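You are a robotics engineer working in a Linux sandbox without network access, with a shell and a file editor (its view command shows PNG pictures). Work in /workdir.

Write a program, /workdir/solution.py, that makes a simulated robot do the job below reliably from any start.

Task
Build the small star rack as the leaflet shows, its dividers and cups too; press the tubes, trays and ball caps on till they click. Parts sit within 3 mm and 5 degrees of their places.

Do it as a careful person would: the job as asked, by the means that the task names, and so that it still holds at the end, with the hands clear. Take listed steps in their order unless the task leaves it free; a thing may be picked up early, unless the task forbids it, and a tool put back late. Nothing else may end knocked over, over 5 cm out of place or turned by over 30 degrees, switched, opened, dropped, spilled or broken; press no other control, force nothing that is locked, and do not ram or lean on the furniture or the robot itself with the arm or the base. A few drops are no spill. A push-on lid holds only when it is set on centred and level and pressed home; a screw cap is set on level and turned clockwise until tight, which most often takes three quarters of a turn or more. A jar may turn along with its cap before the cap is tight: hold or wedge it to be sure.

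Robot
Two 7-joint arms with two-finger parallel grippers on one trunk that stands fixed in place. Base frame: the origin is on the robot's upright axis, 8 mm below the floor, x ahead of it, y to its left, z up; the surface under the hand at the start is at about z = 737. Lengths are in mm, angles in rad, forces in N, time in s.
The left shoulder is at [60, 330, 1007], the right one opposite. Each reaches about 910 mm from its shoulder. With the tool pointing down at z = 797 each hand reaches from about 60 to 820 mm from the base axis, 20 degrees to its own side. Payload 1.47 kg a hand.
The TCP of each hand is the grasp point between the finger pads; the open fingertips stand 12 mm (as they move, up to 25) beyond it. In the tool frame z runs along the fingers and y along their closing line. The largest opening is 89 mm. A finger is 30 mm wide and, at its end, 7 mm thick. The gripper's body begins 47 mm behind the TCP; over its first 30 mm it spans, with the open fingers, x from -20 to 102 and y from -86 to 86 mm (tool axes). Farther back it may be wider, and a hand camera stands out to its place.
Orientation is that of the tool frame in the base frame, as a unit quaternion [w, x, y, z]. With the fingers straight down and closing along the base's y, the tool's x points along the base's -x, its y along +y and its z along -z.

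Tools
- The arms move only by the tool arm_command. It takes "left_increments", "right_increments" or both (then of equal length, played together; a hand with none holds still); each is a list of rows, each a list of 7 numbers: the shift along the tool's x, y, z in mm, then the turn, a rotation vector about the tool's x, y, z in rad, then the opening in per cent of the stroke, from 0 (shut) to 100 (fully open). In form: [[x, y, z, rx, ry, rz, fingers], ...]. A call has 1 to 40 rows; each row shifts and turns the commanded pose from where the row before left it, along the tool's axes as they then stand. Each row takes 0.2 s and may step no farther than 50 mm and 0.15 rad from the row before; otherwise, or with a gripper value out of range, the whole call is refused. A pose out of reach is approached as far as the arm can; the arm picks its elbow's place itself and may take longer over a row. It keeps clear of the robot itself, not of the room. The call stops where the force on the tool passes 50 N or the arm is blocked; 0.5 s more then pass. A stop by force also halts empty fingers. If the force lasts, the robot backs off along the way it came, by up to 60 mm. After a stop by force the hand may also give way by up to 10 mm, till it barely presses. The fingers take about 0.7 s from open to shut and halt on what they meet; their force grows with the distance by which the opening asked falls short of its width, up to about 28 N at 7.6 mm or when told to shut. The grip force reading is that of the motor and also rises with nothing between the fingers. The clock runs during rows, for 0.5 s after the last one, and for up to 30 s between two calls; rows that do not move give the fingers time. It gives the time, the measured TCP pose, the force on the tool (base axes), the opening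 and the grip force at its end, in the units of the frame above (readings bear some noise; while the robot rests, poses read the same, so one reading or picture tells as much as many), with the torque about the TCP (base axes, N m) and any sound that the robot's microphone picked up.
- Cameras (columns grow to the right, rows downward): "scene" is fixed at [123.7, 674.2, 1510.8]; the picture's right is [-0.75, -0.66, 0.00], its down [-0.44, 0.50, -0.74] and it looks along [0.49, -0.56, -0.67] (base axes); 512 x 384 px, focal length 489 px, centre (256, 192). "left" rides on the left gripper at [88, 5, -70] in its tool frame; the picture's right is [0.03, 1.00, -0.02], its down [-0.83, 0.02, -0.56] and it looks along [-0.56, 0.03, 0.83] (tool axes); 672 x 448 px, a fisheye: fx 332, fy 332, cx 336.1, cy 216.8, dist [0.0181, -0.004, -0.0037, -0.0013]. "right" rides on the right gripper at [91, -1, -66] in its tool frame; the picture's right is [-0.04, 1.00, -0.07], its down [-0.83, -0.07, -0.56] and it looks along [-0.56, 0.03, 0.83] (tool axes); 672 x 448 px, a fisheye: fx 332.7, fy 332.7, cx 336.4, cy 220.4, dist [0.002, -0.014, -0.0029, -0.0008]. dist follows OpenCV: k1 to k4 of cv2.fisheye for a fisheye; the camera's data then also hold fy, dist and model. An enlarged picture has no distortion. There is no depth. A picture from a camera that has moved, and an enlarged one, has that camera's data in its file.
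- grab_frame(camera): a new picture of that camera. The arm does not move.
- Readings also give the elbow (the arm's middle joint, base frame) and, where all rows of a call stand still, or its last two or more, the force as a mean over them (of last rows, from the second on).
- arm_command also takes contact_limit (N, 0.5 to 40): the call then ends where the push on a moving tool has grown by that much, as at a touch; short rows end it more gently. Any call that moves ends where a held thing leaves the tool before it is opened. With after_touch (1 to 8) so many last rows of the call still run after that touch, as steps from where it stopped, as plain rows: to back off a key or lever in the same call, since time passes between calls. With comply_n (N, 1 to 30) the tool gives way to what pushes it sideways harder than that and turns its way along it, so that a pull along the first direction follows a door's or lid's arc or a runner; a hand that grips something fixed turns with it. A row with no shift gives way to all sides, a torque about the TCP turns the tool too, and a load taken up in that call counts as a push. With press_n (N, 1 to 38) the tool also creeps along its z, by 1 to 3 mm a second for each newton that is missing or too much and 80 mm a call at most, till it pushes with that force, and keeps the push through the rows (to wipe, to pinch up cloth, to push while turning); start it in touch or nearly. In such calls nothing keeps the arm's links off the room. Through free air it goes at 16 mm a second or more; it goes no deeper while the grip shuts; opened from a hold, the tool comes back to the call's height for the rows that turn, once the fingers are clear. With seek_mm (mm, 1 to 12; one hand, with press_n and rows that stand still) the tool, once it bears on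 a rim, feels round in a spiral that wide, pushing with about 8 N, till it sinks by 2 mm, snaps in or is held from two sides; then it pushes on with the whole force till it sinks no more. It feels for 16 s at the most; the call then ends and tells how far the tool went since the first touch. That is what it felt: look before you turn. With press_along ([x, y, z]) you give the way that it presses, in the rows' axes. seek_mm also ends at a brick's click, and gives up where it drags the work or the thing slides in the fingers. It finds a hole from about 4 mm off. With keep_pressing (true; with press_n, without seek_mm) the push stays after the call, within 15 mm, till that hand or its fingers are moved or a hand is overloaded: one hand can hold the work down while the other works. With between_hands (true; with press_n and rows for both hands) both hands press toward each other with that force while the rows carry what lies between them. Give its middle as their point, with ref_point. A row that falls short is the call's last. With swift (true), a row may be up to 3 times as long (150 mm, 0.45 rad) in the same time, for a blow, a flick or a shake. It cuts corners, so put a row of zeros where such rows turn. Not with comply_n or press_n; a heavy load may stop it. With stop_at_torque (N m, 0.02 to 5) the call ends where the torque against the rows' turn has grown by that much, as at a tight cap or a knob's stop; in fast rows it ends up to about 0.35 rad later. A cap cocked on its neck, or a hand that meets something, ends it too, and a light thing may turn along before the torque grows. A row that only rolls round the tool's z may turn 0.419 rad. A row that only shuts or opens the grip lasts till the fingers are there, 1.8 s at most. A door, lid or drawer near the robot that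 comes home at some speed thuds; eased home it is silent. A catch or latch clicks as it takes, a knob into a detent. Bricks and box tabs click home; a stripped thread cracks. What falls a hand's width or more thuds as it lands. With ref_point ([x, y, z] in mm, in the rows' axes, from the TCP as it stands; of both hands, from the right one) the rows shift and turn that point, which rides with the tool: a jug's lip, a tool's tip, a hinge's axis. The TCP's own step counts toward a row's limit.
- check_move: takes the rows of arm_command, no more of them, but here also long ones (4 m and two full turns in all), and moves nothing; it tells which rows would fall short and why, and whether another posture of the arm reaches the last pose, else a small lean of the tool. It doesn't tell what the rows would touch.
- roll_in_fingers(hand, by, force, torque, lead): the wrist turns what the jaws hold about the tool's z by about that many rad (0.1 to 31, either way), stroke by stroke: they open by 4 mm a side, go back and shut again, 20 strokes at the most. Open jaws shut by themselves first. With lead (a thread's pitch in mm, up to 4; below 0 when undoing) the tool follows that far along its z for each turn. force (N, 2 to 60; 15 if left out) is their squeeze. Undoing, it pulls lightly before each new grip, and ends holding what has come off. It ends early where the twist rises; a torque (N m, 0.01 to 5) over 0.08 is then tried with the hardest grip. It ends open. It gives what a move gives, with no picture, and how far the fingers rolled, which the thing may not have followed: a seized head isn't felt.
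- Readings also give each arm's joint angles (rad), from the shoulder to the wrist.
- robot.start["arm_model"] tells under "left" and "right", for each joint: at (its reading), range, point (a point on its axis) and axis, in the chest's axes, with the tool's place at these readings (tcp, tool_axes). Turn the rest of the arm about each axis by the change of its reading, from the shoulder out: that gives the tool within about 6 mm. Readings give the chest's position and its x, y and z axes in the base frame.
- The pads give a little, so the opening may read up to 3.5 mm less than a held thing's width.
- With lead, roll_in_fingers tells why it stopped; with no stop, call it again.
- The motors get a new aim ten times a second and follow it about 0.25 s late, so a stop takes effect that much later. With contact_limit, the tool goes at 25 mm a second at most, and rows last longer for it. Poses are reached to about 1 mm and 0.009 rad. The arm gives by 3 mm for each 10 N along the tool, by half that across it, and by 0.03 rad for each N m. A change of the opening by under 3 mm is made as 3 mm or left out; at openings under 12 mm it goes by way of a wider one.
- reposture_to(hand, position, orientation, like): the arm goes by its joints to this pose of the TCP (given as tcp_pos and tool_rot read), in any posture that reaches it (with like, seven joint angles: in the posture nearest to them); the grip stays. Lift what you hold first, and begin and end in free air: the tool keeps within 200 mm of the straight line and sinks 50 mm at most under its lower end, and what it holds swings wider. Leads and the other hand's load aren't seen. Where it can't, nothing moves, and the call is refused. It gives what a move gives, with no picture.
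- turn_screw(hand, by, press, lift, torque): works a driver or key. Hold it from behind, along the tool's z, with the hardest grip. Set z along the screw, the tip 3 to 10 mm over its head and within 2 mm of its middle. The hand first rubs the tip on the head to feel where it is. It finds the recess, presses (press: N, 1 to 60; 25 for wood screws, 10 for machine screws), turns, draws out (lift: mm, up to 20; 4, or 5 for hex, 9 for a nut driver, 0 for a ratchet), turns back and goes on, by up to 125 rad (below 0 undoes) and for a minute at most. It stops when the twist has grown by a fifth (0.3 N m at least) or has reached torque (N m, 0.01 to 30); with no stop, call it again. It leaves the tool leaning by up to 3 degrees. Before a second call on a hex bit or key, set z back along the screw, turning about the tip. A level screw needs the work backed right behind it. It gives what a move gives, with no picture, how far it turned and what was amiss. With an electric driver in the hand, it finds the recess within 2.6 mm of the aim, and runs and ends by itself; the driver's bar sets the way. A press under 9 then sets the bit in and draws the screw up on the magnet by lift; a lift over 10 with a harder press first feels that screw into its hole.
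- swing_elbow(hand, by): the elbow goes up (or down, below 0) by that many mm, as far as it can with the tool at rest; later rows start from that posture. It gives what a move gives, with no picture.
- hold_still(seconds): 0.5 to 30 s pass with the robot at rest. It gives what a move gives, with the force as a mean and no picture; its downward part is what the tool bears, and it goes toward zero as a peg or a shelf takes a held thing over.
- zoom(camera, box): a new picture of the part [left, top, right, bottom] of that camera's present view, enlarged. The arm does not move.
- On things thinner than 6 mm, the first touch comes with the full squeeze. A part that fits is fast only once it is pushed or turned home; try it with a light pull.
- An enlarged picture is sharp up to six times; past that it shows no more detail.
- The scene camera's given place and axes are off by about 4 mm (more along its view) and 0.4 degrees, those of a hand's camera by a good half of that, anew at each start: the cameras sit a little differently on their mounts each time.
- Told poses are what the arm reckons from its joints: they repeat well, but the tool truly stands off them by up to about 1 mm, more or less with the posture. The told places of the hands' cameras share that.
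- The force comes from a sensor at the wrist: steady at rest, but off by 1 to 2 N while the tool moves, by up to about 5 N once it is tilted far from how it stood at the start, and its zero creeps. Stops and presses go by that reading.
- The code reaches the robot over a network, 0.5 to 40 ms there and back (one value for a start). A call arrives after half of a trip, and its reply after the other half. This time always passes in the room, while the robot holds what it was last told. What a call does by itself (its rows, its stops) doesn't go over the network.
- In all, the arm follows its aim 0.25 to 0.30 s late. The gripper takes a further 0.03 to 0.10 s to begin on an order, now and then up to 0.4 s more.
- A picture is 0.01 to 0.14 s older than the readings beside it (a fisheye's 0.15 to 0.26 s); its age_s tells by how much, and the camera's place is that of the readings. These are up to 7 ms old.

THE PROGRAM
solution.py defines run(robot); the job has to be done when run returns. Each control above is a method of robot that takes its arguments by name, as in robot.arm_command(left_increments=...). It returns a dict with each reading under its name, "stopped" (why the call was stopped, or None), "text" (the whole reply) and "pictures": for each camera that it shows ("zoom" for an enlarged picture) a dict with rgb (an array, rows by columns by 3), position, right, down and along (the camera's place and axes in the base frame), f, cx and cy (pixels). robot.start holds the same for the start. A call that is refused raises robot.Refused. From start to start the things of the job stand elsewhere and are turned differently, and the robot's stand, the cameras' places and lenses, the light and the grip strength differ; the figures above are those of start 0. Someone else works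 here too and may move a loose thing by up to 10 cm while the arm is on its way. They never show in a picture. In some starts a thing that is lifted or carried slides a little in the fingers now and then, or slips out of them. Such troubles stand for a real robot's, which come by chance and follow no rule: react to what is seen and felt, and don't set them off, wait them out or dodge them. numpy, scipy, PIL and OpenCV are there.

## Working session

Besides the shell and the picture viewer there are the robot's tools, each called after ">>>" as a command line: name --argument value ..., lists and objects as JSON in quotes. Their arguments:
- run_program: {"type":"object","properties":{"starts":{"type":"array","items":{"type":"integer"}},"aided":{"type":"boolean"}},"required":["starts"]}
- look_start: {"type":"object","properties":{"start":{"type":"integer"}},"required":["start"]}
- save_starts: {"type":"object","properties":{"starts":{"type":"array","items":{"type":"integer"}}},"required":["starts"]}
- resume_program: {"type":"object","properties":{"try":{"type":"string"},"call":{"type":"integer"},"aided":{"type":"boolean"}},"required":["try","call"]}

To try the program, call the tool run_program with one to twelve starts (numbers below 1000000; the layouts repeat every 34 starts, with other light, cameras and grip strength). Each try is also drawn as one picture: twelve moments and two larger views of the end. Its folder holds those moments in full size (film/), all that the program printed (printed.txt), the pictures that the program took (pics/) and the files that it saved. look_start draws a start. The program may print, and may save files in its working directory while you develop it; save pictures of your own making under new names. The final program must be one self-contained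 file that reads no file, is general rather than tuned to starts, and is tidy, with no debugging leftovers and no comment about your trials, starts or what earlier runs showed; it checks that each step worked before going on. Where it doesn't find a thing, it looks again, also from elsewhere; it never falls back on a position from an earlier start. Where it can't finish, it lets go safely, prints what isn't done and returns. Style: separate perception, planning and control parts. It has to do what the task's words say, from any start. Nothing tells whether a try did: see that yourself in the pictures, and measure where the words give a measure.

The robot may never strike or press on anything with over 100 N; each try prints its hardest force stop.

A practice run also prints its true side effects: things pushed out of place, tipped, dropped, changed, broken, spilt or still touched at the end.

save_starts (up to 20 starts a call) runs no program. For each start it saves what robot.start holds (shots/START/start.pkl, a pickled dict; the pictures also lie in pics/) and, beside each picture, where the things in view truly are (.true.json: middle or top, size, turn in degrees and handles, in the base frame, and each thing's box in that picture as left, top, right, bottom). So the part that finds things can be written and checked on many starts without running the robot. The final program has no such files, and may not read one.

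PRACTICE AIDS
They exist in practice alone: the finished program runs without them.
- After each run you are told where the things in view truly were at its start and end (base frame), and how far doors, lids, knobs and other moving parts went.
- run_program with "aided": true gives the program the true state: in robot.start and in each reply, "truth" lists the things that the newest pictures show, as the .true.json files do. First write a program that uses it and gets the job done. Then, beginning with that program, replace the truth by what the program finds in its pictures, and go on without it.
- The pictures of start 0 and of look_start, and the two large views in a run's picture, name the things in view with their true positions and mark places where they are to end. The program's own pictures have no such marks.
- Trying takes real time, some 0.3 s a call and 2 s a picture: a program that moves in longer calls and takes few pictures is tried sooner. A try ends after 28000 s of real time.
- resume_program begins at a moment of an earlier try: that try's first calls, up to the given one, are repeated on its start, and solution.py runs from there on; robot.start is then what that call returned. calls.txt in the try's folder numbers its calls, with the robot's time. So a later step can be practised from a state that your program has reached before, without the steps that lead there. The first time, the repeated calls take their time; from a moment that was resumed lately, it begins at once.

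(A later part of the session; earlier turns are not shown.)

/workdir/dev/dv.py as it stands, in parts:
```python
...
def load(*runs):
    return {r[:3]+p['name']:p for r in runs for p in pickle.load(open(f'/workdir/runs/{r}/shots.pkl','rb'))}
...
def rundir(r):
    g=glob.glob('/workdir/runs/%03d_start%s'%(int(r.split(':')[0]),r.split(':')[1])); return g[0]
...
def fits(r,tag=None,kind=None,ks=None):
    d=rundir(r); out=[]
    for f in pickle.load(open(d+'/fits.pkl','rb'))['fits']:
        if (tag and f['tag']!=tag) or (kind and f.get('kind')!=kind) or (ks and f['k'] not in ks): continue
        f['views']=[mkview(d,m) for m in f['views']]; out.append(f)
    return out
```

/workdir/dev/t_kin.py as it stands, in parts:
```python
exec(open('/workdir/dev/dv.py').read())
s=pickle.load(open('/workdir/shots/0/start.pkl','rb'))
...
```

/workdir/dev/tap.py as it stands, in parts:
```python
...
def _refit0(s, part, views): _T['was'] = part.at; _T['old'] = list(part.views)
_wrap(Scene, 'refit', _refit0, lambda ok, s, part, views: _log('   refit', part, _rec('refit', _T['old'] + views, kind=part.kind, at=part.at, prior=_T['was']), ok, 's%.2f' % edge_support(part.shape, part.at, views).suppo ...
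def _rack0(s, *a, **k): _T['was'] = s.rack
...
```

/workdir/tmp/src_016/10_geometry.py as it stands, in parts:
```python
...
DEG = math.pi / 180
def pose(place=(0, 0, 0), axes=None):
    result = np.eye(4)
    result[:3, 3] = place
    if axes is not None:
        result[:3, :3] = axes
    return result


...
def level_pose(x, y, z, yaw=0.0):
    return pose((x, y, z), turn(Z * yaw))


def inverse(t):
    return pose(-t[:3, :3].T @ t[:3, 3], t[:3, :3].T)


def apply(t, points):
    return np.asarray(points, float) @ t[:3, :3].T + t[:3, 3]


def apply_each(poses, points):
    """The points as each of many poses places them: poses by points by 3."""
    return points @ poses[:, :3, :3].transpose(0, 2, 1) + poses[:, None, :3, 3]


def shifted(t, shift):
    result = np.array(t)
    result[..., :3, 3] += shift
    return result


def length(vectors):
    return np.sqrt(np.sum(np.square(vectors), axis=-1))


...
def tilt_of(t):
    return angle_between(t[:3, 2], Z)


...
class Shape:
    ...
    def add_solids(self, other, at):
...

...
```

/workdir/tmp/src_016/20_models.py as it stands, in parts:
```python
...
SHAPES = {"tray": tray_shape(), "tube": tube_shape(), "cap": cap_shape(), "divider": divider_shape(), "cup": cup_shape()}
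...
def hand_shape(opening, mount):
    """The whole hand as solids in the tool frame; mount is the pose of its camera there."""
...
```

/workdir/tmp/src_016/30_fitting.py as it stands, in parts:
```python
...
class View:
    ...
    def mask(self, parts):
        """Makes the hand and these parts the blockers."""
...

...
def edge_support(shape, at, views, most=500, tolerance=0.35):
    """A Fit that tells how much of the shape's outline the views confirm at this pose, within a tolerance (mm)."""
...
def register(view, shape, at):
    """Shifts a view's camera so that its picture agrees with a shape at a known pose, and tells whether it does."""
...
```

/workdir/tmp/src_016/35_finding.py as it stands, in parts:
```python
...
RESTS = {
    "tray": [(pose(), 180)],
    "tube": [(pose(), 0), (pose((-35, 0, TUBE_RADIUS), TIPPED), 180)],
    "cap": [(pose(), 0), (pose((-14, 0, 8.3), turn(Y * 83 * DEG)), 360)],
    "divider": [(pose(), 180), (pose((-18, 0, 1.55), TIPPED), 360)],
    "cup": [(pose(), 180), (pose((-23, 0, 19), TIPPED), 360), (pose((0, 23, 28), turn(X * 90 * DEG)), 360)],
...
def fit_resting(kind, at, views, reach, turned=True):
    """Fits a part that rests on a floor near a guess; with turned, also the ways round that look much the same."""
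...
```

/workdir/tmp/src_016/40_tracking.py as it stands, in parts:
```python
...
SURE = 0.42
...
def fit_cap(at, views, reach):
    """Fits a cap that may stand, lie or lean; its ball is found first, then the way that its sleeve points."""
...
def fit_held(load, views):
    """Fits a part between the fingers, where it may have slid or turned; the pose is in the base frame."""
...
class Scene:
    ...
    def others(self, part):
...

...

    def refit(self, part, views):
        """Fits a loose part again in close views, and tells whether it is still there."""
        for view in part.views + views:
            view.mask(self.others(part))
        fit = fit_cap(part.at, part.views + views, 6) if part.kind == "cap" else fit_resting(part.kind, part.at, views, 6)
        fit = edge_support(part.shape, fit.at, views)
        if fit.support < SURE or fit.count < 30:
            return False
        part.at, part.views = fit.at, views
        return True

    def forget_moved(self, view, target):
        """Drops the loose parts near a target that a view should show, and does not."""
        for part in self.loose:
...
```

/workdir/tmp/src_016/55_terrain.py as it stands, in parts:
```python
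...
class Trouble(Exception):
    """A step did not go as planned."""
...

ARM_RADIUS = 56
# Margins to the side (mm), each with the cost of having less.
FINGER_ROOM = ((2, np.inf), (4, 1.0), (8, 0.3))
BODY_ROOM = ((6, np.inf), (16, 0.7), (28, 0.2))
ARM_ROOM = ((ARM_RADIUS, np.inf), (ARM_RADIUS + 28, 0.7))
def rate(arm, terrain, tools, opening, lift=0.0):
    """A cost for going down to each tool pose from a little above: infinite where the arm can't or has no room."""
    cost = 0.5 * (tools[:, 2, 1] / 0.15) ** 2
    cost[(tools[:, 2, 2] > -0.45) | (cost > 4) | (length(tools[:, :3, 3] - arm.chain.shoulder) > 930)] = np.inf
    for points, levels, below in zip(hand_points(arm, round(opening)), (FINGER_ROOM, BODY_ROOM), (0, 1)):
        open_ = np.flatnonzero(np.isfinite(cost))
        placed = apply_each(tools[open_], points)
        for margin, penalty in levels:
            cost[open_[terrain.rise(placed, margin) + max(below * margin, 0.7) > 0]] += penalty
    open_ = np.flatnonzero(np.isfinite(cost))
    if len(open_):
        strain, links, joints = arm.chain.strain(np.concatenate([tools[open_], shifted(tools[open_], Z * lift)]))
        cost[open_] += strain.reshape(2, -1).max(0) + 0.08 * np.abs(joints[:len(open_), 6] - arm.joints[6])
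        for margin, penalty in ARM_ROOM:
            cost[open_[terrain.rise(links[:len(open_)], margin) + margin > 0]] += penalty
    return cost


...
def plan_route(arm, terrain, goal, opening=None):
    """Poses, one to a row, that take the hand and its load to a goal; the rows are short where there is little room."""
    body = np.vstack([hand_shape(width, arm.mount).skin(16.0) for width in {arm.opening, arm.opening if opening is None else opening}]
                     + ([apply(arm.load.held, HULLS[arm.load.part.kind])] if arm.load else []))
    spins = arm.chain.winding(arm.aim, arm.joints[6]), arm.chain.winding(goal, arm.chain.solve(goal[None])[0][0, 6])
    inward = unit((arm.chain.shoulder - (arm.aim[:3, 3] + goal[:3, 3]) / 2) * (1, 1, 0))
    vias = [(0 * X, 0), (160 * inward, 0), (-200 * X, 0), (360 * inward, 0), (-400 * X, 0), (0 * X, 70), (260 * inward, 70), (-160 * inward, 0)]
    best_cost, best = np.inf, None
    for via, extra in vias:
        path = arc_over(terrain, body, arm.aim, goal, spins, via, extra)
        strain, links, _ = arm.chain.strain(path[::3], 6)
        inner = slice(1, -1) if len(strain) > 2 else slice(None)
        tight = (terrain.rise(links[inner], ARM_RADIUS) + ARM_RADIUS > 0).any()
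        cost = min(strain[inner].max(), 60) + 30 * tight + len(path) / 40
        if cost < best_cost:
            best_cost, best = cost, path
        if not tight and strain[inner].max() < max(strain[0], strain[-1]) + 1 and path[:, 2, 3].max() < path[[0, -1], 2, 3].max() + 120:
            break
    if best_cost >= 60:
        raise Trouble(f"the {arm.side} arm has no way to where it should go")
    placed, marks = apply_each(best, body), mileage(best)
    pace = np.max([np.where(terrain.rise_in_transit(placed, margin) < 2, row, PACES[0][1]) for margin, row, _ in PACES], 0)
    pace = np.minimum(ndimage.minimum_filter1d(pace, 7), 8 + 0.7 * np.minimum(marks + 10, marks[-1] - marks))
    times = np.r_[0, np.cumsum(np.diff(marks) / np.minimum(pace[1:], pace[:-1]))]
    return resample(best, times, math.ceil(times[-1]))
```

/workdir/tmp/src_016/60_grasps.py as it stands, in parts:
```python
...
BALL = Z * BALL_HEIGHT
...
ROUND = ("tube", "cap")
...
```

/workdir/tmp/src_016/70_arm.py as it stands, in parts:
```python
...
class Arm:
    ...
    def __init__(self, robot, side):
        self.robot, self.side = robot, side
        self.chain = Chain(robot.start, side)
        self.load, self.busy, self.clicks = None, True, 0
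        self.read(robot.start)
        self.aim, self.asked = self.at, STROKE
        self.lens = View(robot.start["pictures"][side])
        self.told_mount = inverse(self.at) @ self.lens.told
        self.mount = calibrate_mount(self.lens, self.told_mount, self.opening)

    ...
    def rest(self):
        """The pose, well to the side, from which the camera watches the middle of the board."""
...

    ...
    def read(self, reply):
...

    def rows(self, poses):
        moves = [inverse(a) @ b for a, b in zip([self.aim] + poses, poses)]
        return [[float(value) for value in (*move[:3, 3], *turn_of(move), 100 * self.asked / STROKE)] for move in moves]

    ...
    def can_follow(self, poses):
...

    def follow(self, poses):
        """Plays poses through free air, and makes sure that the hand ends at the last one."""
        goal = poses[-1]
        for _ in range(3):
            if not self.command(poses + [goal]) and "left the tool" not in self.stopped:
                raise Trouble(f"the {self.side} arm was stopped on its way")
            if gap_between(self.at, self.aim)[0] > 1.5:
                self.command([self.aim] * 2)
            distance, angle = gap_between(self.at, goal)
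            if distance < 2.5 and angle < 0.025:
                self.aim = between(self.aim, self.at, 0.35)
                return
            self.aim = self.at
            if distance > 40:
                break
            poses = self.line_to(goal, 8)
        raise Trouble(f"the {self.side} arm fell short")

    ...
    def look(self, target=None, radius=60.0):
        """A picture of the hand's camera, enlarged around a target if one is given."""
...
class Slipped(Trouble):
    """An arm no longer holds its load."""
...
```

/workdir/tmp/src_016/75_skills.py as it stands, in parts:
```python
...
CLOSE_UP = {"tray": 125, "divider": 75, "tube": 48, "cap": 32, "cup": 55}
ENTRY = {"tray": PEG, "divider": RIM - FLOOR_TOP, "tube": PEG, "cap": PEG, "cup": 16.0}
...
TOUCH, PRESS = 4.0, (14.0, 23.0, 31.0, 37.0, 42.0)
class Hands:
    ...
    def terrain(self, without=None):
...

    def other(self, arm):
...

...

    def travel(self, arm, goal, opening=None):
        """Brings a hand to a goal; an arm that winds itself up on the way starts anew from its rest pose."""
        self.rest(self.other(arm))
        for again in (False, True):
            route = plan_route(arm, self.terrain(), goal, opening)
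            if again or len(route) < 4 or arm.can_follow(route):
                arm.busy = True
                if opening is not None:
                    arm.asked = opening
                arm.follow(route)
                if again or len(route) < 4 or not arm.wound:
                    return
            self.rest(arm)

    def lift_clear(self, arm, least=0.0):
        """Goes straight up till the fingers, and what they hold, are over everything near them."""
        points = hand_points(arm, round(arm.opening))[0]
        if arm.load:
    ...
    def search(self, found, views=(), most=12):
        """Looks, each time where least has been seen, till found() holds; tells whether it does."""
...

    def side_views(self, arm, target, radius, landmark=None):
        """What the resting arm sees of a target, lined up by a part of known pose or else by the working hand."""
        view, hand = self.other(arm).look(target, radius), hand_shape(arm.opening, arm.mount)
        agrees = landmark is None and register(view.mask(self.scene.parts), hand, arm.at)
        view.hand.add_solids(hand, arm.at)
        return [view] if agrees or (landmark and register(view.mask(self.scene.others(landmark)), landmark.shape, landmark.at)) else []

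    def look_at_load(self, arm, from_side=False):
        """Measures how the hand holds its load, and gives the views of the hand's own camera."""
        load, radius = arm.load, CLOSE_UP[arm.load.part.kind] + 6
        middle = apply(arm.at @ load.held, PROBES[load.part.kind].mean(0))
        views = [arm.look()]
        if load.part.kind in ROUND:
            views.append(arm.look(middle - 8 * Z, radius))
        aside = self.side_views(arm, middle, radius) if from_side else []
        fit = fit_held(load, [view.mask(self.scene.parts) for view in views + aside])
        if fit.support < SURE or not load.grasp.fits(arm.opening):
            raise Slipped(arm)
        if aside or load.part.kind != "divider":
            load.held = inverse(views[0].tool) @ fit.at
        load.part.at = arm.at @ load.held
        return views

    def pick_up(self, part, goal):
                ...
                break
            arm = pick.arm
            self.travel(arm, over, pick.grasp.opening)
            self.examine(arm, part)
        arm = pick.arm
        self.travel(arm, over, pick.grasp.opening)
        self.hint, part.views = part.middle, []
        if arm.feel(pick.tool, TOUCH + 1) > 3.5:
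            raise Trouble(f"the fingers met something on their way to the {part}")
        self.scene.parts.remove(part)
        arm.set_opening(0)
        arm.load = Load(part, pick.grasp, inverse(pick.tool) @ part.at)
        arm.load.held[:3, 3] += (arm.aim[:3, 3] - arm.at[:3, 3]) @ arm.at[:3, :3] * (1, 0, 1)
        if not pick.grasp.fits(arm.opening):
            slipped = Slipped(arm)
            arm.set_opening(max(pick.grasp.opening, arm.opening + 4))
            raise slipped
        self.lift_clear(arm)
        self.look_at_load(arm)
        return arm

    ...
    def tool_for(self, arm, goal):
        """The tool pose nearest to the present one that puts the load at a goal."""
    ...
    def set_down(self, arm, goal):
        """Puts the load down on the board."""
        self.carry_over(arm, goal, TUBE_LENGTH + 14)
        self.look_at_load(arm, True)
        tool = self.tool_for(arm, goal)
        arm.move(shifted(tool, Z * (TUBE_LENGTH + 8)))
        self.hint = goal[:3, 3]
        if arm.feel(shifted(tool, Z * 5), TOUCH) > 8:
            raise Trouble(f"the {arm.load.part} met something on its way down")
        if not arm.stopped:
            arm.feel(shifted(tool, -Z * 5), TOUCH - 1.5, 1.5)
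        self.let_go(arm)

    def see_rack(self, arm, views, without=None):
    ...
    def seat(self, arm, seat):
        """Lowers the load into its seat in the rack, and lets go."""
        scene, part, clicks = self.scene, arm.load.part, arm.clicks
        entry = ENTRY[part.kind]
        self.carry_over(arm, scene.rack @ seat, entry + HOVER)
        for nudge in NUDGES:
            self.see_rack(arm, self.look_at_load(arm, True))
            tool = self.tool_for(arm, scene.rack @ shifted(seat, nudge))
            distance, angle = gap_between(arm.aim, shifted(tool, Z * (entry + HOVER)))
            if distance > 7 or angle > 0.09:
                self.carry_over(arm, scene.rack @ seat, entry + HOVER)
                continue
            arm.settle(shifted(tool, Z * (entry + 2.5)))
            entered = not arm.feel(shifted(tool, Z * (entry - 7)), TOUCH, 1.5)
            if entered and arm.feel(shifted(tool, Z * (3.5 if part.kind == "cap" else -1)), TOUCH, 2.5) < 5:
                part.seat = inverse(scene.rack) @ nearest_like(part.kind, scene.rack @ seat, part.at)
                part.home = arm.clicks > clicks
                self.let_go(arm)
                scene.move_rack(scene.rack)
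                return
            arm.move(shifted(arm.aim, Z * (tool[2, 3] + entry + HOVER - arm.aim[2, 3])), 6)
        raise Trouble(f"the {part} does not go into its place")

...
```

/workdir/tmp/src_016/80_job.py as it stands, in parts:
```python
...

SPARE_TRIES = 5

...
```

```bash
cd /workdir && cat > dev/t_cap2.py <<'E'
exec(open('/workdir/dev/dv.py').read())
import re
for r in sys.argv[1:]:
    st=pickle.load(open(rundir(r)+'/fits.pkl','rb'))['states']; top=list(st.values())[0]['board'][2,3]
    for f in fits(r,'refit','cap'):
        v=f['views'][-1:]; a=fit_resting('cap',f['prior'],v,6); 
        ball=lambda t: apply(t,BALL)
        # resting guess from the prior
        up=f['prior'][:3,2]; b=ball(f['prior'])
        g=level_pose(*b[:2],top,0) if up[2]>.8 else level_pose(*b[:2],top,math.atan2(up[1],up[0]))@shifted(RESTS['cap'][1][0],(-3.4,0,0))
        c=fit_resting('cap',g,v,6,False)
        print(r,f['k'],len(f['views']),'logged s%.2f h%.1f t%.0f'%(edge_support(SHAPES['cap'],f['at'],v).support,ball(f['at'])[2]-top,tilt_of(f['at'])/DEG),'| rest s%.2f h%.1f t%.0f'%(c.support,ball(c.at)[2]-top,tilt_of(c.at)/DEG),'dxy',(ball(c.at)-ball(f['at']))[:2])
E
OMP_NUM_THREADS=1 python dev/t_cap2.py 16:0 16:1 16:2 16:4
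```

```text
16:0 83 1 logged s0.98 h16.8 t6 | rest s0.97 h17.0 t0 dxy [-0.    0.01]
16:0 84 2 logged s0.90 h17.7 t0 | rest s0.91 h17.4 t0 dxy [-0.01  0.22]
16:0 89 1 logged s0.98 h17.2 t12 | rest s0.98 h17.3 t0 dxy [-0.  0.]
16:0 90 2 logged s0.81 h18.3 t1 | rest s0.91 h17.6 t0 dxy [0.08 0.54]
16:0 91 2 logged s0.83 h18.0 t1 | rest s0.89 h17.5 t0 dxy [0.19 0.07]
16:0 96 1 logged s0.97 h9.5 t81 | rest s0.97 h9.7 t83 dxy [-0.02 -0.02]
16:0 97 2 logged s0.70 h8.1 t80 | rest s0.92 h10.4 t82 dxy [ 0.  -0.6]
16:0 102 1 logged s0.97 h9.8 t83 | rest s0.97 h9.9 t83 dxy [-0.01 -0.02]
16:0 103 2 logged s0.80 h13.7 t85 | rest s0.99 h10.1 t83 dxy [-0.7   0.09]
16:1 2 1 logged s0.94 h9.2 t84 | rest s0.95 h9.4 t83 dxy [-0.02  0.05]
16:1 106 1 logged s0.96 h9.4 t83 | rest s0.96 h9.6 t83 dxy [-0.    0.04]
16:1 107 2 logged s0.77 h11.7 t87 | rest s0.94 h9.2 t83 dxy [-0.35  0.05]
16:1 110 1 logged s0.97 h10.2 t82 | rest s0.97 h10.1 t83 dxy [-0.02 -0.02]
16:1 111 2 logged s0.86 h12.1 t84 | rest s0.96 h9.8 t83 dxy [0.37 0.25]
16:1 118 1 logged s0.95 h9.1 t83 | rest s0.50 h16.2 t0 dxy [-1.15  0.59]
16:1 119 1 logged s0.99 h9.1 t82 | rest s0.99 h9.4 t83 dxy [-0.    0.03]
16:1 120 2 logged s0.92 h10.5 t83 | rest s0.93 h9.7 t83 dxy [-0.25  0.32]
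16:1 121 2 logged s0.65 h4.2 t76 | rest s0.95 h9.6 t83 dxy [ 1.68 -2.95]
16:2 2 1 logged s0.92 h9.7 t84 | rest s0.92 h10.0 t83 dxy [ 0.15 -0.  ]
16:2 21 1 logged s0.91 h9.6 t83 | rest s0.91 h9.8 t83 dxy [ 0.   -0.09]
```

```bash
cd /workdir && cat > sup <<'E'
#!/usr/bin/env python
# sup RUN...: support percentiles by tag and kind
import sys,glob,re,collections,numpy as np
S=collections.defaultdict(list)
for r in sys.argv[1:]:
  for d in glob.glob('/workdir/runs/%03d_start*'%int(r)):
    for l in open(d+'/log.txt'):
        m=re.search(r' (refit|held|seated|rack|register)\s+(?:(\w+) )??(tray|tube|cap|cup|divider)? ?(f\d+)?.*? s(\d\.\d+)',l)
        if m: S[m[1],m[3] or '',m[2] if m[3]=='tube' and m[2] else ''].append((float(m[5]),'%s:%s %s'%(r,d.split('start')[-1],m[4])))
for k,v in sorted(S.items()):
    v.sort(); print(*k,len(v),'med %.2f'%v[len(v)//2][0],'low',', '.join('%.2f(%s)'%x for x in v[:4]))
E
chmod +x sup; ./sup 16 14
```

```text
held cap  22 med 0.88 low 0.71(16:2 f4), 0.74(16:1 f112), 0.77(16:1 f115), 0.78(16:1 f108)
held cup  4 med 0.78 low 0.69(16:0 f118), 0.72(16:0 f112), 0.78(16:0 f111), 0.79(16:0 f117)
held divider  101 med 0.85 low 0.42(14:2 f22), 0.74(14:1 f82), 0.77(16:1 f94), 0.77(16:2 f10)
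held tray  48 med 0.87 low 0.48(16:2 f92), 0.49(16:2 f86), 0.50(16:2 f88), 0.50(16:2 f94)
held tube  128 med 0.81 low 0.60(16:1 f82), 0.61(16:1 f80), 0.62(16:2 f26), 0.62(16:2 f33)
rack   239 med 0.86 low 0.68(16:2 f103), 0.68(16:2 f91), 0.69(16:2 f101), 0.69(16:2 f99)
refit   129 med 0.90 low 0.20(16:4 None), 0.49(14:2 None), 0.63(16:1 None), 0.70(16:0 None)
register   119 med 0.74 low 0.41(16:0 None), 0.43(16:0 None), 0.43(16:2 None), 0.43(16:4 None)
seated   38 med 0.89 low 0.65(14:1 None), 0.68(14:0 None), 0.70(16:1 None), 0.72(16:0 None)
```

```bash
cd /workdir && ./lg 16 4 700 724 all | cut -c1-260; W=400 ./lg 16 4 700 724 | grep "CHECK\|STOP"
```

```text
 701.9 #574 settle 4 [-0.1 -0.2 0.8] r[0.1 0.2 -0.3]
 704.0 #575 feel l 4.0 left 0.0 off [0.1 0 -0.5] r[-0.3 0 0.3] F [0.2 0.4 0.3]
 706.9 #576 feel l 4.0 left 0.0 off [-0.2 -0.2 0.9] r[-0.2 0.2 0.3] F [0.2 0.5 2.9]
 707.9 #577 opening 14.1 -> 14.1 F [0.2 0.1 0.4]
 709.5 #578 go l 4 [476.4 -65.4 1047.8] tilt 0 spin 175 err [0 -0.3 -0.4] r[-0.1 -0.3 0.2] q3 0.5
 709.5 #578 FINISH
 709.5 #579 rack f95 True s0.87 moved [0.5 -0.3 0.2] r[0 0 0.3] tilt 0.20
 709.5 #580 register True s0.93 [1.7 0.3 -0.4]
 709.5 #580 seated purple divider f96 s0.91 n525 off [-0.3 -0.4 -0.] r[-0.1 0.8 0.1]
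 709.5 #580 == STEP 9 white cap cpu 61
 709.5 #580 SEARCH
 709.5 #581 CHECK left hand would fall short: row 13, 14, 15, 16 (row 13: the arm would meet the other arm; short by 41.0 mm and 0.035 rad; no clear posture reaches the l
 715.4 #582 go l 19 [558.7 479.7 1114.7] tilt 26 spin -89 err [-1.3 -0.3 -0.3] r[0.1 -0.1 0.1] q3 -0.2
 716.7 #583 opening 88.8 -> 88.3 F [0.4 0.5 0.3]
 722.4 #585 RECOVER the left arm fell short
 722.4 #585 == STEP 9 white cap cpu 62
 722.4 #585 SEARCH
 722.4 #586 CHECK left hand would fall short: row 1, 2, 3, 4, 5 (row 1: the arm would meet the other arm; short by 13.0 mm and 0.035 rad; no clear posture reaches the las
 709.5 #581 CHECK left hand would fall short: row 13, 14, 15, 16 (row 13: the arm would meet the other arm; short by 41.0 mm and 0.035 rad; no clear posture reaches the last pose from here; it does with the tool turned by [-0.471, 0.0, -0.227] rad about the base axes)
 722.4 #586 CHECK left hand would fall short: row 1, 2, 3, 4, 5 (row 1: the arm would meet the other arm; short by 13.0 mm and 0.035 rad; no clear posture reaches the last pose from here; it does with the tool turned by [-0.471, 0.0, -0.227] rad about the base axes)
```

```bash
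cd /workdir && cat > tmp/e.py <<'E'
import sys; sys.path.insert(0,'dev'); from ed import *
# side views only for dividers, lined up by the top tray
put(75,'side_views','''
    def side_views(self, arm, target, radius):
        """What the resting arm sees of a target at the rack, lined up by the top tray."""
        view, tray = self.other(arm).look(target, radius), self.scene.top_tray
        view.hand.add_solids(hand_shape(arm.opening, arm.mount), arm.at)
        return [view] if register(view.mask(self.scene.others(tray) + self.loads), tray.shape, tray.at) else []
''')
put(75,'look_at_load','''
    def look_at_load(self, arm, at_rack=False):
        """Measures how the hand holds its load and, at the rack, where that stands.

        The hand's own camera sees a divider edge-on, so the other arm has to help with that."""
        load, part = arm.load, arm.load.part
        part.at = arm.at @ load.held
        views = [arm.look()] + ([arm.look(part.middle - 8 * Z, CLOSE_UP[part.kind] + 6)] if part.kind in ROUND else [])
        if at_rack:
            self.see_rack(arm, views)
            if part.kind == "divider":
                views += self.side_views(arm, part.middle - 15 * Z, 100)
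        fit = fit_held(load, [view.mask(self.scene.parts) for view in views])
        if fit.support < SURE or not load.grasp.fits(arm.opening):
            raise Slipped(arm)
        if part.kind != "divider" or len(views) > 1:
            load.held = inverse(views[0].tool) @ fit.at
        part.at = arm.at @ load.held
''')
sub(75,'''        self.look_at_load(arm, True)
        tool = self.tool_for(arm, goal)''','''        self.look_at_load(arm)
        tool = self.tool_for(arm, goal)''')
sub(75,"self.see_rack(arm, self.look_at_load(arm, True))","self.look_at_load(arm, True)")
sub(75,"        entry = ENTRY[part.kind]\n","        entry, push = ENTRY[part.kind], TOUCH + 3 * (part.kind == \"tray\")\n")
sub(75,"(entry - 7)), TOUCH, 1.5)","(entry - 7)), push, 1.5)")
sub(75,"else -1)), TOUCH, 2.5) < 5","else -1)), push, 2.5) < 5")
# failed poses, far side
sub(55,'''    cost[(tools[:, 2, 2] > -0.45) | (cost > 4) | (length(tools[:, :3, 3] - arm.chain.shoulder) > 930)] = np.inf
''','''    cost[(tools[:, 2, 2] > -0.45) | (cost > 4) | (length(tools[:, :3, 3] - arm.chain.shoulder) > 930)] = np.inf
    across = -np.sign(arm.chain.shoulder[1]) * apply_each(tools, np.array([0 * Z, -250 * Z, arm.mount[:3, 3]]))[..., 1]
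    cost[(across > FAR_SIDE).any(1)] = np.inf
    for failed in arm.failures:
        cost += 4 * (length((tools - failed)[:, :2, 3]) < 40) * (np.sum(tools[:, :3, :3] * failed[:3, :3], (1, 2)) > 2.85)
''')
sub(55,"ARM_RADIUS = 56\n","ARM_RADIUS = 56\n# How far the fingers, the wrist and the camera may go over to the side where the other arm rests.\nFAR_SIDE = np.array((330, 270, 310))\n")
sub(70,"self.load, self.busy, self.clicks = None, True, 0","self.load, self.busy, self.clicks, self.failures = None, True, 0, []")
sub(70,'''    def rows(self, poses):''','''    def failure(self, goal, reason):
        """A Trouble with a goal, which later plans will shun."""
        self.failures.append(goal)
        return Trouble(f"the {self.side} arm {reason}")

    def rows(self, poses):''')
sub(70,'''raise Trouble(f"the {self.side} arm was stopped on its way")''','''raise self.failure(goal, "was stopped on its way")''')
sub(70,'''raise Trouble(f"the {self.side} arm fell short")''','''raise self.failure(goal, "fell short")''')
put(75,'travel','''
    def travel(self, arm, goal, opening=None):
        """Brings a hand to a goal; an arm that can't get there, or winds itself up, starts anew from its rest pose."""
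        self.rest(self.other(arm))
        for again in (False, True):
            if again:
                self.rest(arm)
            route = plan_route(arm, self.terrain(), goal, opening)
            if len(route) < 4 or arm.can_follow(route):
                arm.busy = True
                if opening is not None:
                    arm.asked = opening
                arm.follow(route)
                if again or len(route) < 4 or not arm.wound:
                    return
        raise arm.failure(goal, "can't get to where it should go")
''')
sub(75,'''raise Trouble(f"the fingers met something on their way to the {part}")''','''raise arm.failure(pick.tool, f"met something on its way to the {part}")''')
sub(55,'''raise Trouble(f"the {arm.side} arm has no way to where it should go")''','''raise arm.failure(goal, "has no way to where it should go")''')
# caps: one close view, resting
put(40,'refit','''
    def refit(self, part, views):
        """Fits a loose part again in close views, and tells whether it is still there."""
        for view in views:
            view.mask(self.others(part))
        fit = fit_resting(part.kind, part.at, views, 6)
        if part.kind == "cap" and fit.support < 0.8:
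            fit = fit_cap(part.at, views, 6)
        if fit.support < 0.55 or fit.count < 30:
            return False
        part.at, part.views = fit.at, views
        return True
''')
sub(80,"SPARE_TRIES = 5","SPARE_TRIES = 7")
sub('dev/tap.py',"_T['old'] + views","views")
sub('mkres',"None, busy, 0","None, busy, 0; s.failures = []")
E
python tmp/e.py && ./mk
```

```text
(no output)
```

>>> run_program --starts '[3,5,6,7,8,9,10,11,12,13,14,15]'

```text
start 3: the program ran to its end; ended at 128 s after 73 calls; force stops 0; side effects: none; picture: runs/017_start3/film.png
truly, at the start (base frame, mm): pink star tray middle [605.0, 15.0, 759.0], turned -79.0 degrees; purple divider middle [418.0, 99.0, 750.0], turned -156.0 degrees; purple divider middle [379.0, 96.0, 750.0], turned -179.0 degrees; purple divider middle [419.0, -29.0, 750.0], turned 29.0 degrees; purple divider middle [373.0, -52.0, 750.0], turned -178.0 degrees; purple hanging cup middle [381.0, 335.0, 752.0], turned -161.0 degrees; purple hanging cup middle [431.0, -333.0, 752.0], turned -5.0 degrees; yellow star tray middle [644.0, -236.0, 755.0], turned 160.0 degrees; orange star tray middle [582.0, 318.0, 759.0], turned 94.0 degrees; white tube middle [451.0, -226.0, 764.0], turned -70.0 degrees; white tube middle [431.0, 281.0, 764.0], turned -77.0 degrees; white tube middle [435.0, 368.0, 764.0], turned 4.0 degrees; white tube middle [482.0, -172.0, 764.0], turned 152.0 degrees; blue tube middle [453.0, -286.0, 764.0], turned 117.0 degrees; blue tube middle [463.0, 232.0, 764.0], turned -56.0 degrees; blue tube middle [463.0, 309.0, 764.0], turned 135.0 degrees
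truly, at the end (base frame, mm): pink star tray middle [544.0, -13.0, 759.0], turned -88.0 degrees; purple divider middle [418.0, 99.0, 750.0], turned -156.0 degrees; purple divider middle [379.0, 96.0, 750.0], turned -179.0 degrees; purple divider middle [543.0, 27.0, 766.0], turned 92.0 degrees; purple divider middle [373.0, -52.0, 750.0], turned -178.0 degrees; purple hanging cup middle [381.0, 335.0, 752.0], turned -161.0 degrees; purple hanging cup middle [431.0, -333.0, 752.0], turned -5.0 degrees; yellow star tray middle [644.0, -236.0, 755.0], turned 160.0 degrees; orange star tray middle [582.0, 318.0, 759.0], turned 94.0 degrees; white tube middle [451.0, -226.0, 764.0], turned -70.0 degrees; white tube middle [431.0, 281.0, 764.0], turned -77.0 degrees; white tube middle [435.0, 368.0, 764.0], turned 4.0 degrees; white tube middle [482.0, -172.0, 764.0], turned 152.0 degrees; blue tube middle [453.0, -286.0, 764.0], turned 117.0 degrees; blue tube middle [463.0, 232.0, 764.0], turned -56.0 degrees; blue tube middle [463.0, 309.0, 764.0], turned 135.0 degrees
Traceback (most recent call last):
  File "solution.py", line 2253, in run
    try: _run(_Tap(robot))
         ~~~~^^^^^^^^^^^^^
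  File "solution.py", line 2173, in run
    job.build()
    ~~~~~~~~~^^
  File "solution.py", line 2163, in build
    self.work_on(step)
    ~~~~~~~~~~~~^^^^^^
  File "solution.py", line 2153, in work_on
    self.add_part(step)
    ~~~~~~~~~~~~~^^^^^^
  File "solution.py", line 2206, in new
    r = old(*a, **kw)
  File "solution.py", line 2126, in add_part
    hands.finish(part)
    ~~~~~~~~~~~~^^^^^^
  File "solution.py", line 2206, in new
    r = old(*a, **kw)
  File "solution.py", line 2032, in finish
    self.check_seated(next(arm for arm in self.arms if arm.busy), part)
    ~~~~~~~~~~~~~~~~~^^^^^^^^^^^^^^^^^^^^^^^^^^^^^^^^^^^^^^^^^^^^^^^^^^
  File "solution.py", line 2007, in check_seated
    views += self.side_views(arm, part.middle, 85, self.scene.top_tray)
             ~~~~~~~~~~~~~~~^^^^^^^^^^^^^^^^^^^^^^^^^^^^^^^^^^^^^^^^^^^
TypeError: Hands.side_views() takes 4 positional arguments but 5 were given

wall 250 sim 128 cpu 28 calls 73

start 5: the program ran to its end; ended at 207 s after 117 calls; force stops 0; side effects: none; picture: runs/017_start5/film.png
truly, at the start (base frame, mm): pink star tray middle [576.0, 120.0, 773.0], turned -90.0 degrees; purple divider middle [412.0, 156.0, 765.0], turned -24.0 degrees; purple divider middle [335.0, 147.0, 765.0], turned -7.0 degrees; purple divider middle [420.0, 26.0, 765.0], turned 178.0 degrees; purple divider middle [356.0, 1.0, 765.0], turned 148.0 degrees; purple hanging cup middle [392.0, 339.0, 766.0], turned -179.0 degrees; purple hanging cup middle [322.0, -213.0, 766.0], turned 98.0 degrees; yellow star tray middle [589.0, 350.0, 773.0], turned -1.0 degrees; orange star tray middle [593.0, -219.0, 773.0], turned -53.0 degrees; white tube middle [462.0, 253.0, 778.0], turned 171.0 degrees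; white tube middle [429.0, -256.0, 778.0], turned -115.0 degrees; white tube middle [455.0, 391.0, 778.0], turned -91.0 degrees; white tube middle [416.0, -210.0, 778.0], turned 176.0 degrees; blue tube middle [451.0, -101.0, 778.0], turned -39.0 degrees; blue tube middle [429.0, -147.0, 778.0], turned 49.0 degrees; blue tube middle [466.0, 439.0, 778.0], turned 122.0 degrees
truly, at the end (base frame, mm): pink star tray middle [516.0, 58.0, 773.0], turned -92.0 degrees; purple divider middle [412.0, 156.0, 765.0], turned -24.0 degrees; purple divider middle [335.0, 147.0, 765.0], turned -7.0 degrees; purple divider middle [517.0, 98.0, 781.0], turned 88.0 degrees; purple divider middle [356.0, 1.0, 765.0], turned 148.0 degrees; purple hanging cup middle [392.0, 339.0, 766.0], turned -179.0 degrees; purple hanging cup middle [322.0, -213.0, 766.0], turned 98.0 degrees; yellow star tray middle [589.0, 350.0, 773.0], turned -1.0 degrees; orange star tray middle [593.0, -219.0, 773.0], turned -53.0 degrees; white tube middle [462.0, 253.0, 778.0], turned 171.0 degrees; white tube middle [429.0, -256.0, 778.0], turned -115.0 degrees; white tube middle [455.0, 391.0, 778.0], turned -91.0 degrees; white tube middle [416.0, -210.0, 778.0], turned 176.0 degrees; blue tube middle [451.0, -101.0, 778.0], turned -39.0 degrees; blue tube middle [429.0, -147.0, 778.0], turned 49.0 degrees; blue tube middle [466.0, 439.0, 778.0], turned 122.0 degrees
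Traceback (most recent call last):
  File "solution.py", line 2253, in run
    try: _run(_Tap(robot))
         ~~~~^^^^^^^^^^^^^
  File "solution.py", line 2173, in run
    job.build()
    ~~~~~~~~~^^
  File "solution.py", line 2163, in build
    self.work_on(step)
    ~~~~~~~~~~~~^^^^^^
  File "solution.py", line 2153, in work_on
    self.add_part(step)
    ~~~~~~~~~~~~~^^^^^^
  File "solution.py", line 2206, in new
    r = old(*a, **kw)
  File "solution.py", line 2126, in add_part
    hands.finish(part)
    ~~~~~~~~~~~~^^^^^^
  File "solution.py", line 2206, in new
    r = old(*a, **kw)
  File "solution.py", line 2032, in finish
    self.check_seated(next(arm for arm in self.arms if arm.busy), part)
    ~~~~~~~~~~~~~~~~~^^^^^^^^^^^^^^^^^^^^^^^^^^^^^^^^^^^^^^^^^^^^^^^^^^
  File "solution.py", line 2007, in check_seated
    views += self.side_views(arm, part.middle, 85, self.scene.top_tray)
             ~~~~~~~~~~~~~~~^^^^^^^^^^^^^^^^^^^^^^^^^^^^^^^^^^^^^^^^^^^
TypeError: Hands.side_views() takes 4 positional arguments but 5 were given

wall 334 sim 207 cpu 42 calls 117

start 6: the program ran to its end; ended at 132 s after 76 calls; force stops 0; side effects: none; picture: runs/017_start6/film.png
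truly, at the start (base frame, mm): pink star tray middle [590.0, 2.0, 764.0], turned -121.0 degrees; purple divider middle [452.0, 121.0, 755.0], turned -38.0 degrees; purple divider middle [422.0, 134.0, 755.0], turned 143.0 degrees; purple divider middle [430.0, -27.0, 755.0], turned -137.0 degrees; purple divider middle [369.0, -26.0, 755.0], turned -173.0 degrees; purple hanging cup middle [669.0, 358.0, 757.0], turned -144.0 degrees; purple hanging cup middle [355.0, -264.0, 757.0], turned 13.0 degrees; yellow star tray middle [642.0, 221.0, 764.0], turned -179.0 degrees; orange star tray middle [613.0, -328.0, 760.0], turned 41.0 degrees; white tube middle [446.0, -317.0, 769.0], turned -141.0 degrees; white tube middle [526.0, 343.0, 769.0], turned -150.0 degrees; white tube middle [477.0, -124.0, 769.0], turned 56.0 degrees; white tube middle [545.0, 385.0, 769.0], turned 131.0 degrees; blue tube middle [443.0, -253.0, 769.0], turned -84.0 degrees; blue tube middle [508.0, 265.0, 769.0], turned -39.0 degrees; blue tube middle [505.0, 315.0, 769.0], turned -161.0 degrees
truly, at the end (base frame, mm): pink star tray middle [575.0, 20.0, 764.0], turned -96.0 degrees; purple divider middle [452.0, 121.0, 755.0], turned -38.0 degrees; purple divider middle [422.0, 134.0, 755.0], turned 143.0 degrees; purple divider middle [571.0, -20.0, 771.0], turned -96.0 degrees; purple divider middle [369.0, -26.0, 755.0], turned -173.0 degrees; purple hanging cup middle [669.0, 358.0, 757.0], turned -144.0 degrees; purple hanging cup middle [355.0, -264.0, 757.0], turned 13.0 degrees; yellow star tray middle [642.0, 221.0, 764.0], turned -179.0 degrees; orange star tray middle [613.0, -328.0, 760.0], turned 41.0 degrees; white tube middle [446.0, -317.0, 769.0], turned -141.0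 degrees; white tube middle [526.0, 343.0, 769.0], turned -150.0 degrees; white tube middle [477.0, -124.0, 769.0], turned 56.0 degrees; white tube middle [545.0, 385.0, 769.0], turned 131.0 degrees; blue tube middle [443.0, -253.0, 769.0], turned -84.0 degrees; blue tube middle [508.0, 265.0, 769.0], turned -39.0 degrees; blue tube middle [505.0, 315.0, 769.0], turned -161.0 degrees
Traceback (most recent call last):
  File "solution.py", line 2253, in run
    try: _run(_Tap(robot))
         ~~~~^^^^^^^^^^^^^
  File "solution.py", line 2173, in run
    job.build()
    ~~~~~~~~~^^
  File "solution.py", line 2163, in build
    self.work_on(step)
    ~~~~~~~~~~~~^^^^^^
  File "solution.py", line 2153, in work_on
    self.add_part(step)
    ~~~~~~~~~~~~~^^^^^^
  File "solution.py", line 2206, in new
    r = old(*a, **kw)
  File "solution.py", line 2126, in add_part
    hands.finish(part)
    ~~~~~~~~~~~~^^^^^^
  File "solution.py", line 2206, in new
    r = old(*a, **kw)
  File "solution.py", line 2032, in finish
    self.check_seated(next(arm for arm in self.arms if arm.busy), part)
    ~~~~~~~~~~~~~~~~~^^^^^^^^^^^^^^^^^^^^^^^^^^^^^^^^^^^^^^^^^^^^^^^^^^
  File "solution.py", line 2007, in check_seated
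    views += self.side_views(arm, part.middle, 85, self.scene.top_tray)
             ~~~~~~~~~~~~~~~^^^^^^^^^^^^^^^^^^^^^^^^^^^^^^^^^^^^^^^^^^^
TypeError: Hands.side_views() takes 4 positional arguments but 5 were given

wall 245 sim 132 cpu 28 calls 76

start 7: the program ran to its end; ended at 125 s after 73 calls; force stops 0; side effects: none; picture: runs/017_start7/film.png
truly, at the start (base frame, mm): pink star tray middle [554.0, -228.0, 773.0], turned 162.0 degrees; purple divider middle [425.0, -94.0, 765.0], turned -27.0 degrees; purple divider middle [397.0, -69.0, 765.0], turned 173.0 degrees; purple divider middle [430.0, -224.0, 765.0], turned 173.0 degrees; purple divider middle [364.0, -233.0, 765.0], turned -5.0 degrees; purple hanging cup middle [416.0, 172.0, 766.0], turned -6.0 degrees; purple hanging cup middle [363.0, -416.0, 766.0], turned -66.0 degrees; yellow star tray middle [632.0, 73.0, 773.0], turned -11.0 degrees; orange star tray middle [619.0, -445.0, 773.0], turned 74.0 degrees; white tube middle [439.0, -466.0, 778.0], turned -143.0 degrees; white tube middle [519.0, 121.0, 778.0], turned 126.0 degrees; white tube middle [460.0, -335.0, 778.0], turned -161.0 degrees; white tube middle [503.0, 195.0, 778.0], turned -3.0 degrees; blue tube middle [412.0, -499.0, 778.0], turned 24.0 degrees; blue tube middle [487.0, 74.0, 778.0], turned -17.0 degrees; blue tube middle [468.0, -386.0, 778.0], turned -56.0 degrees
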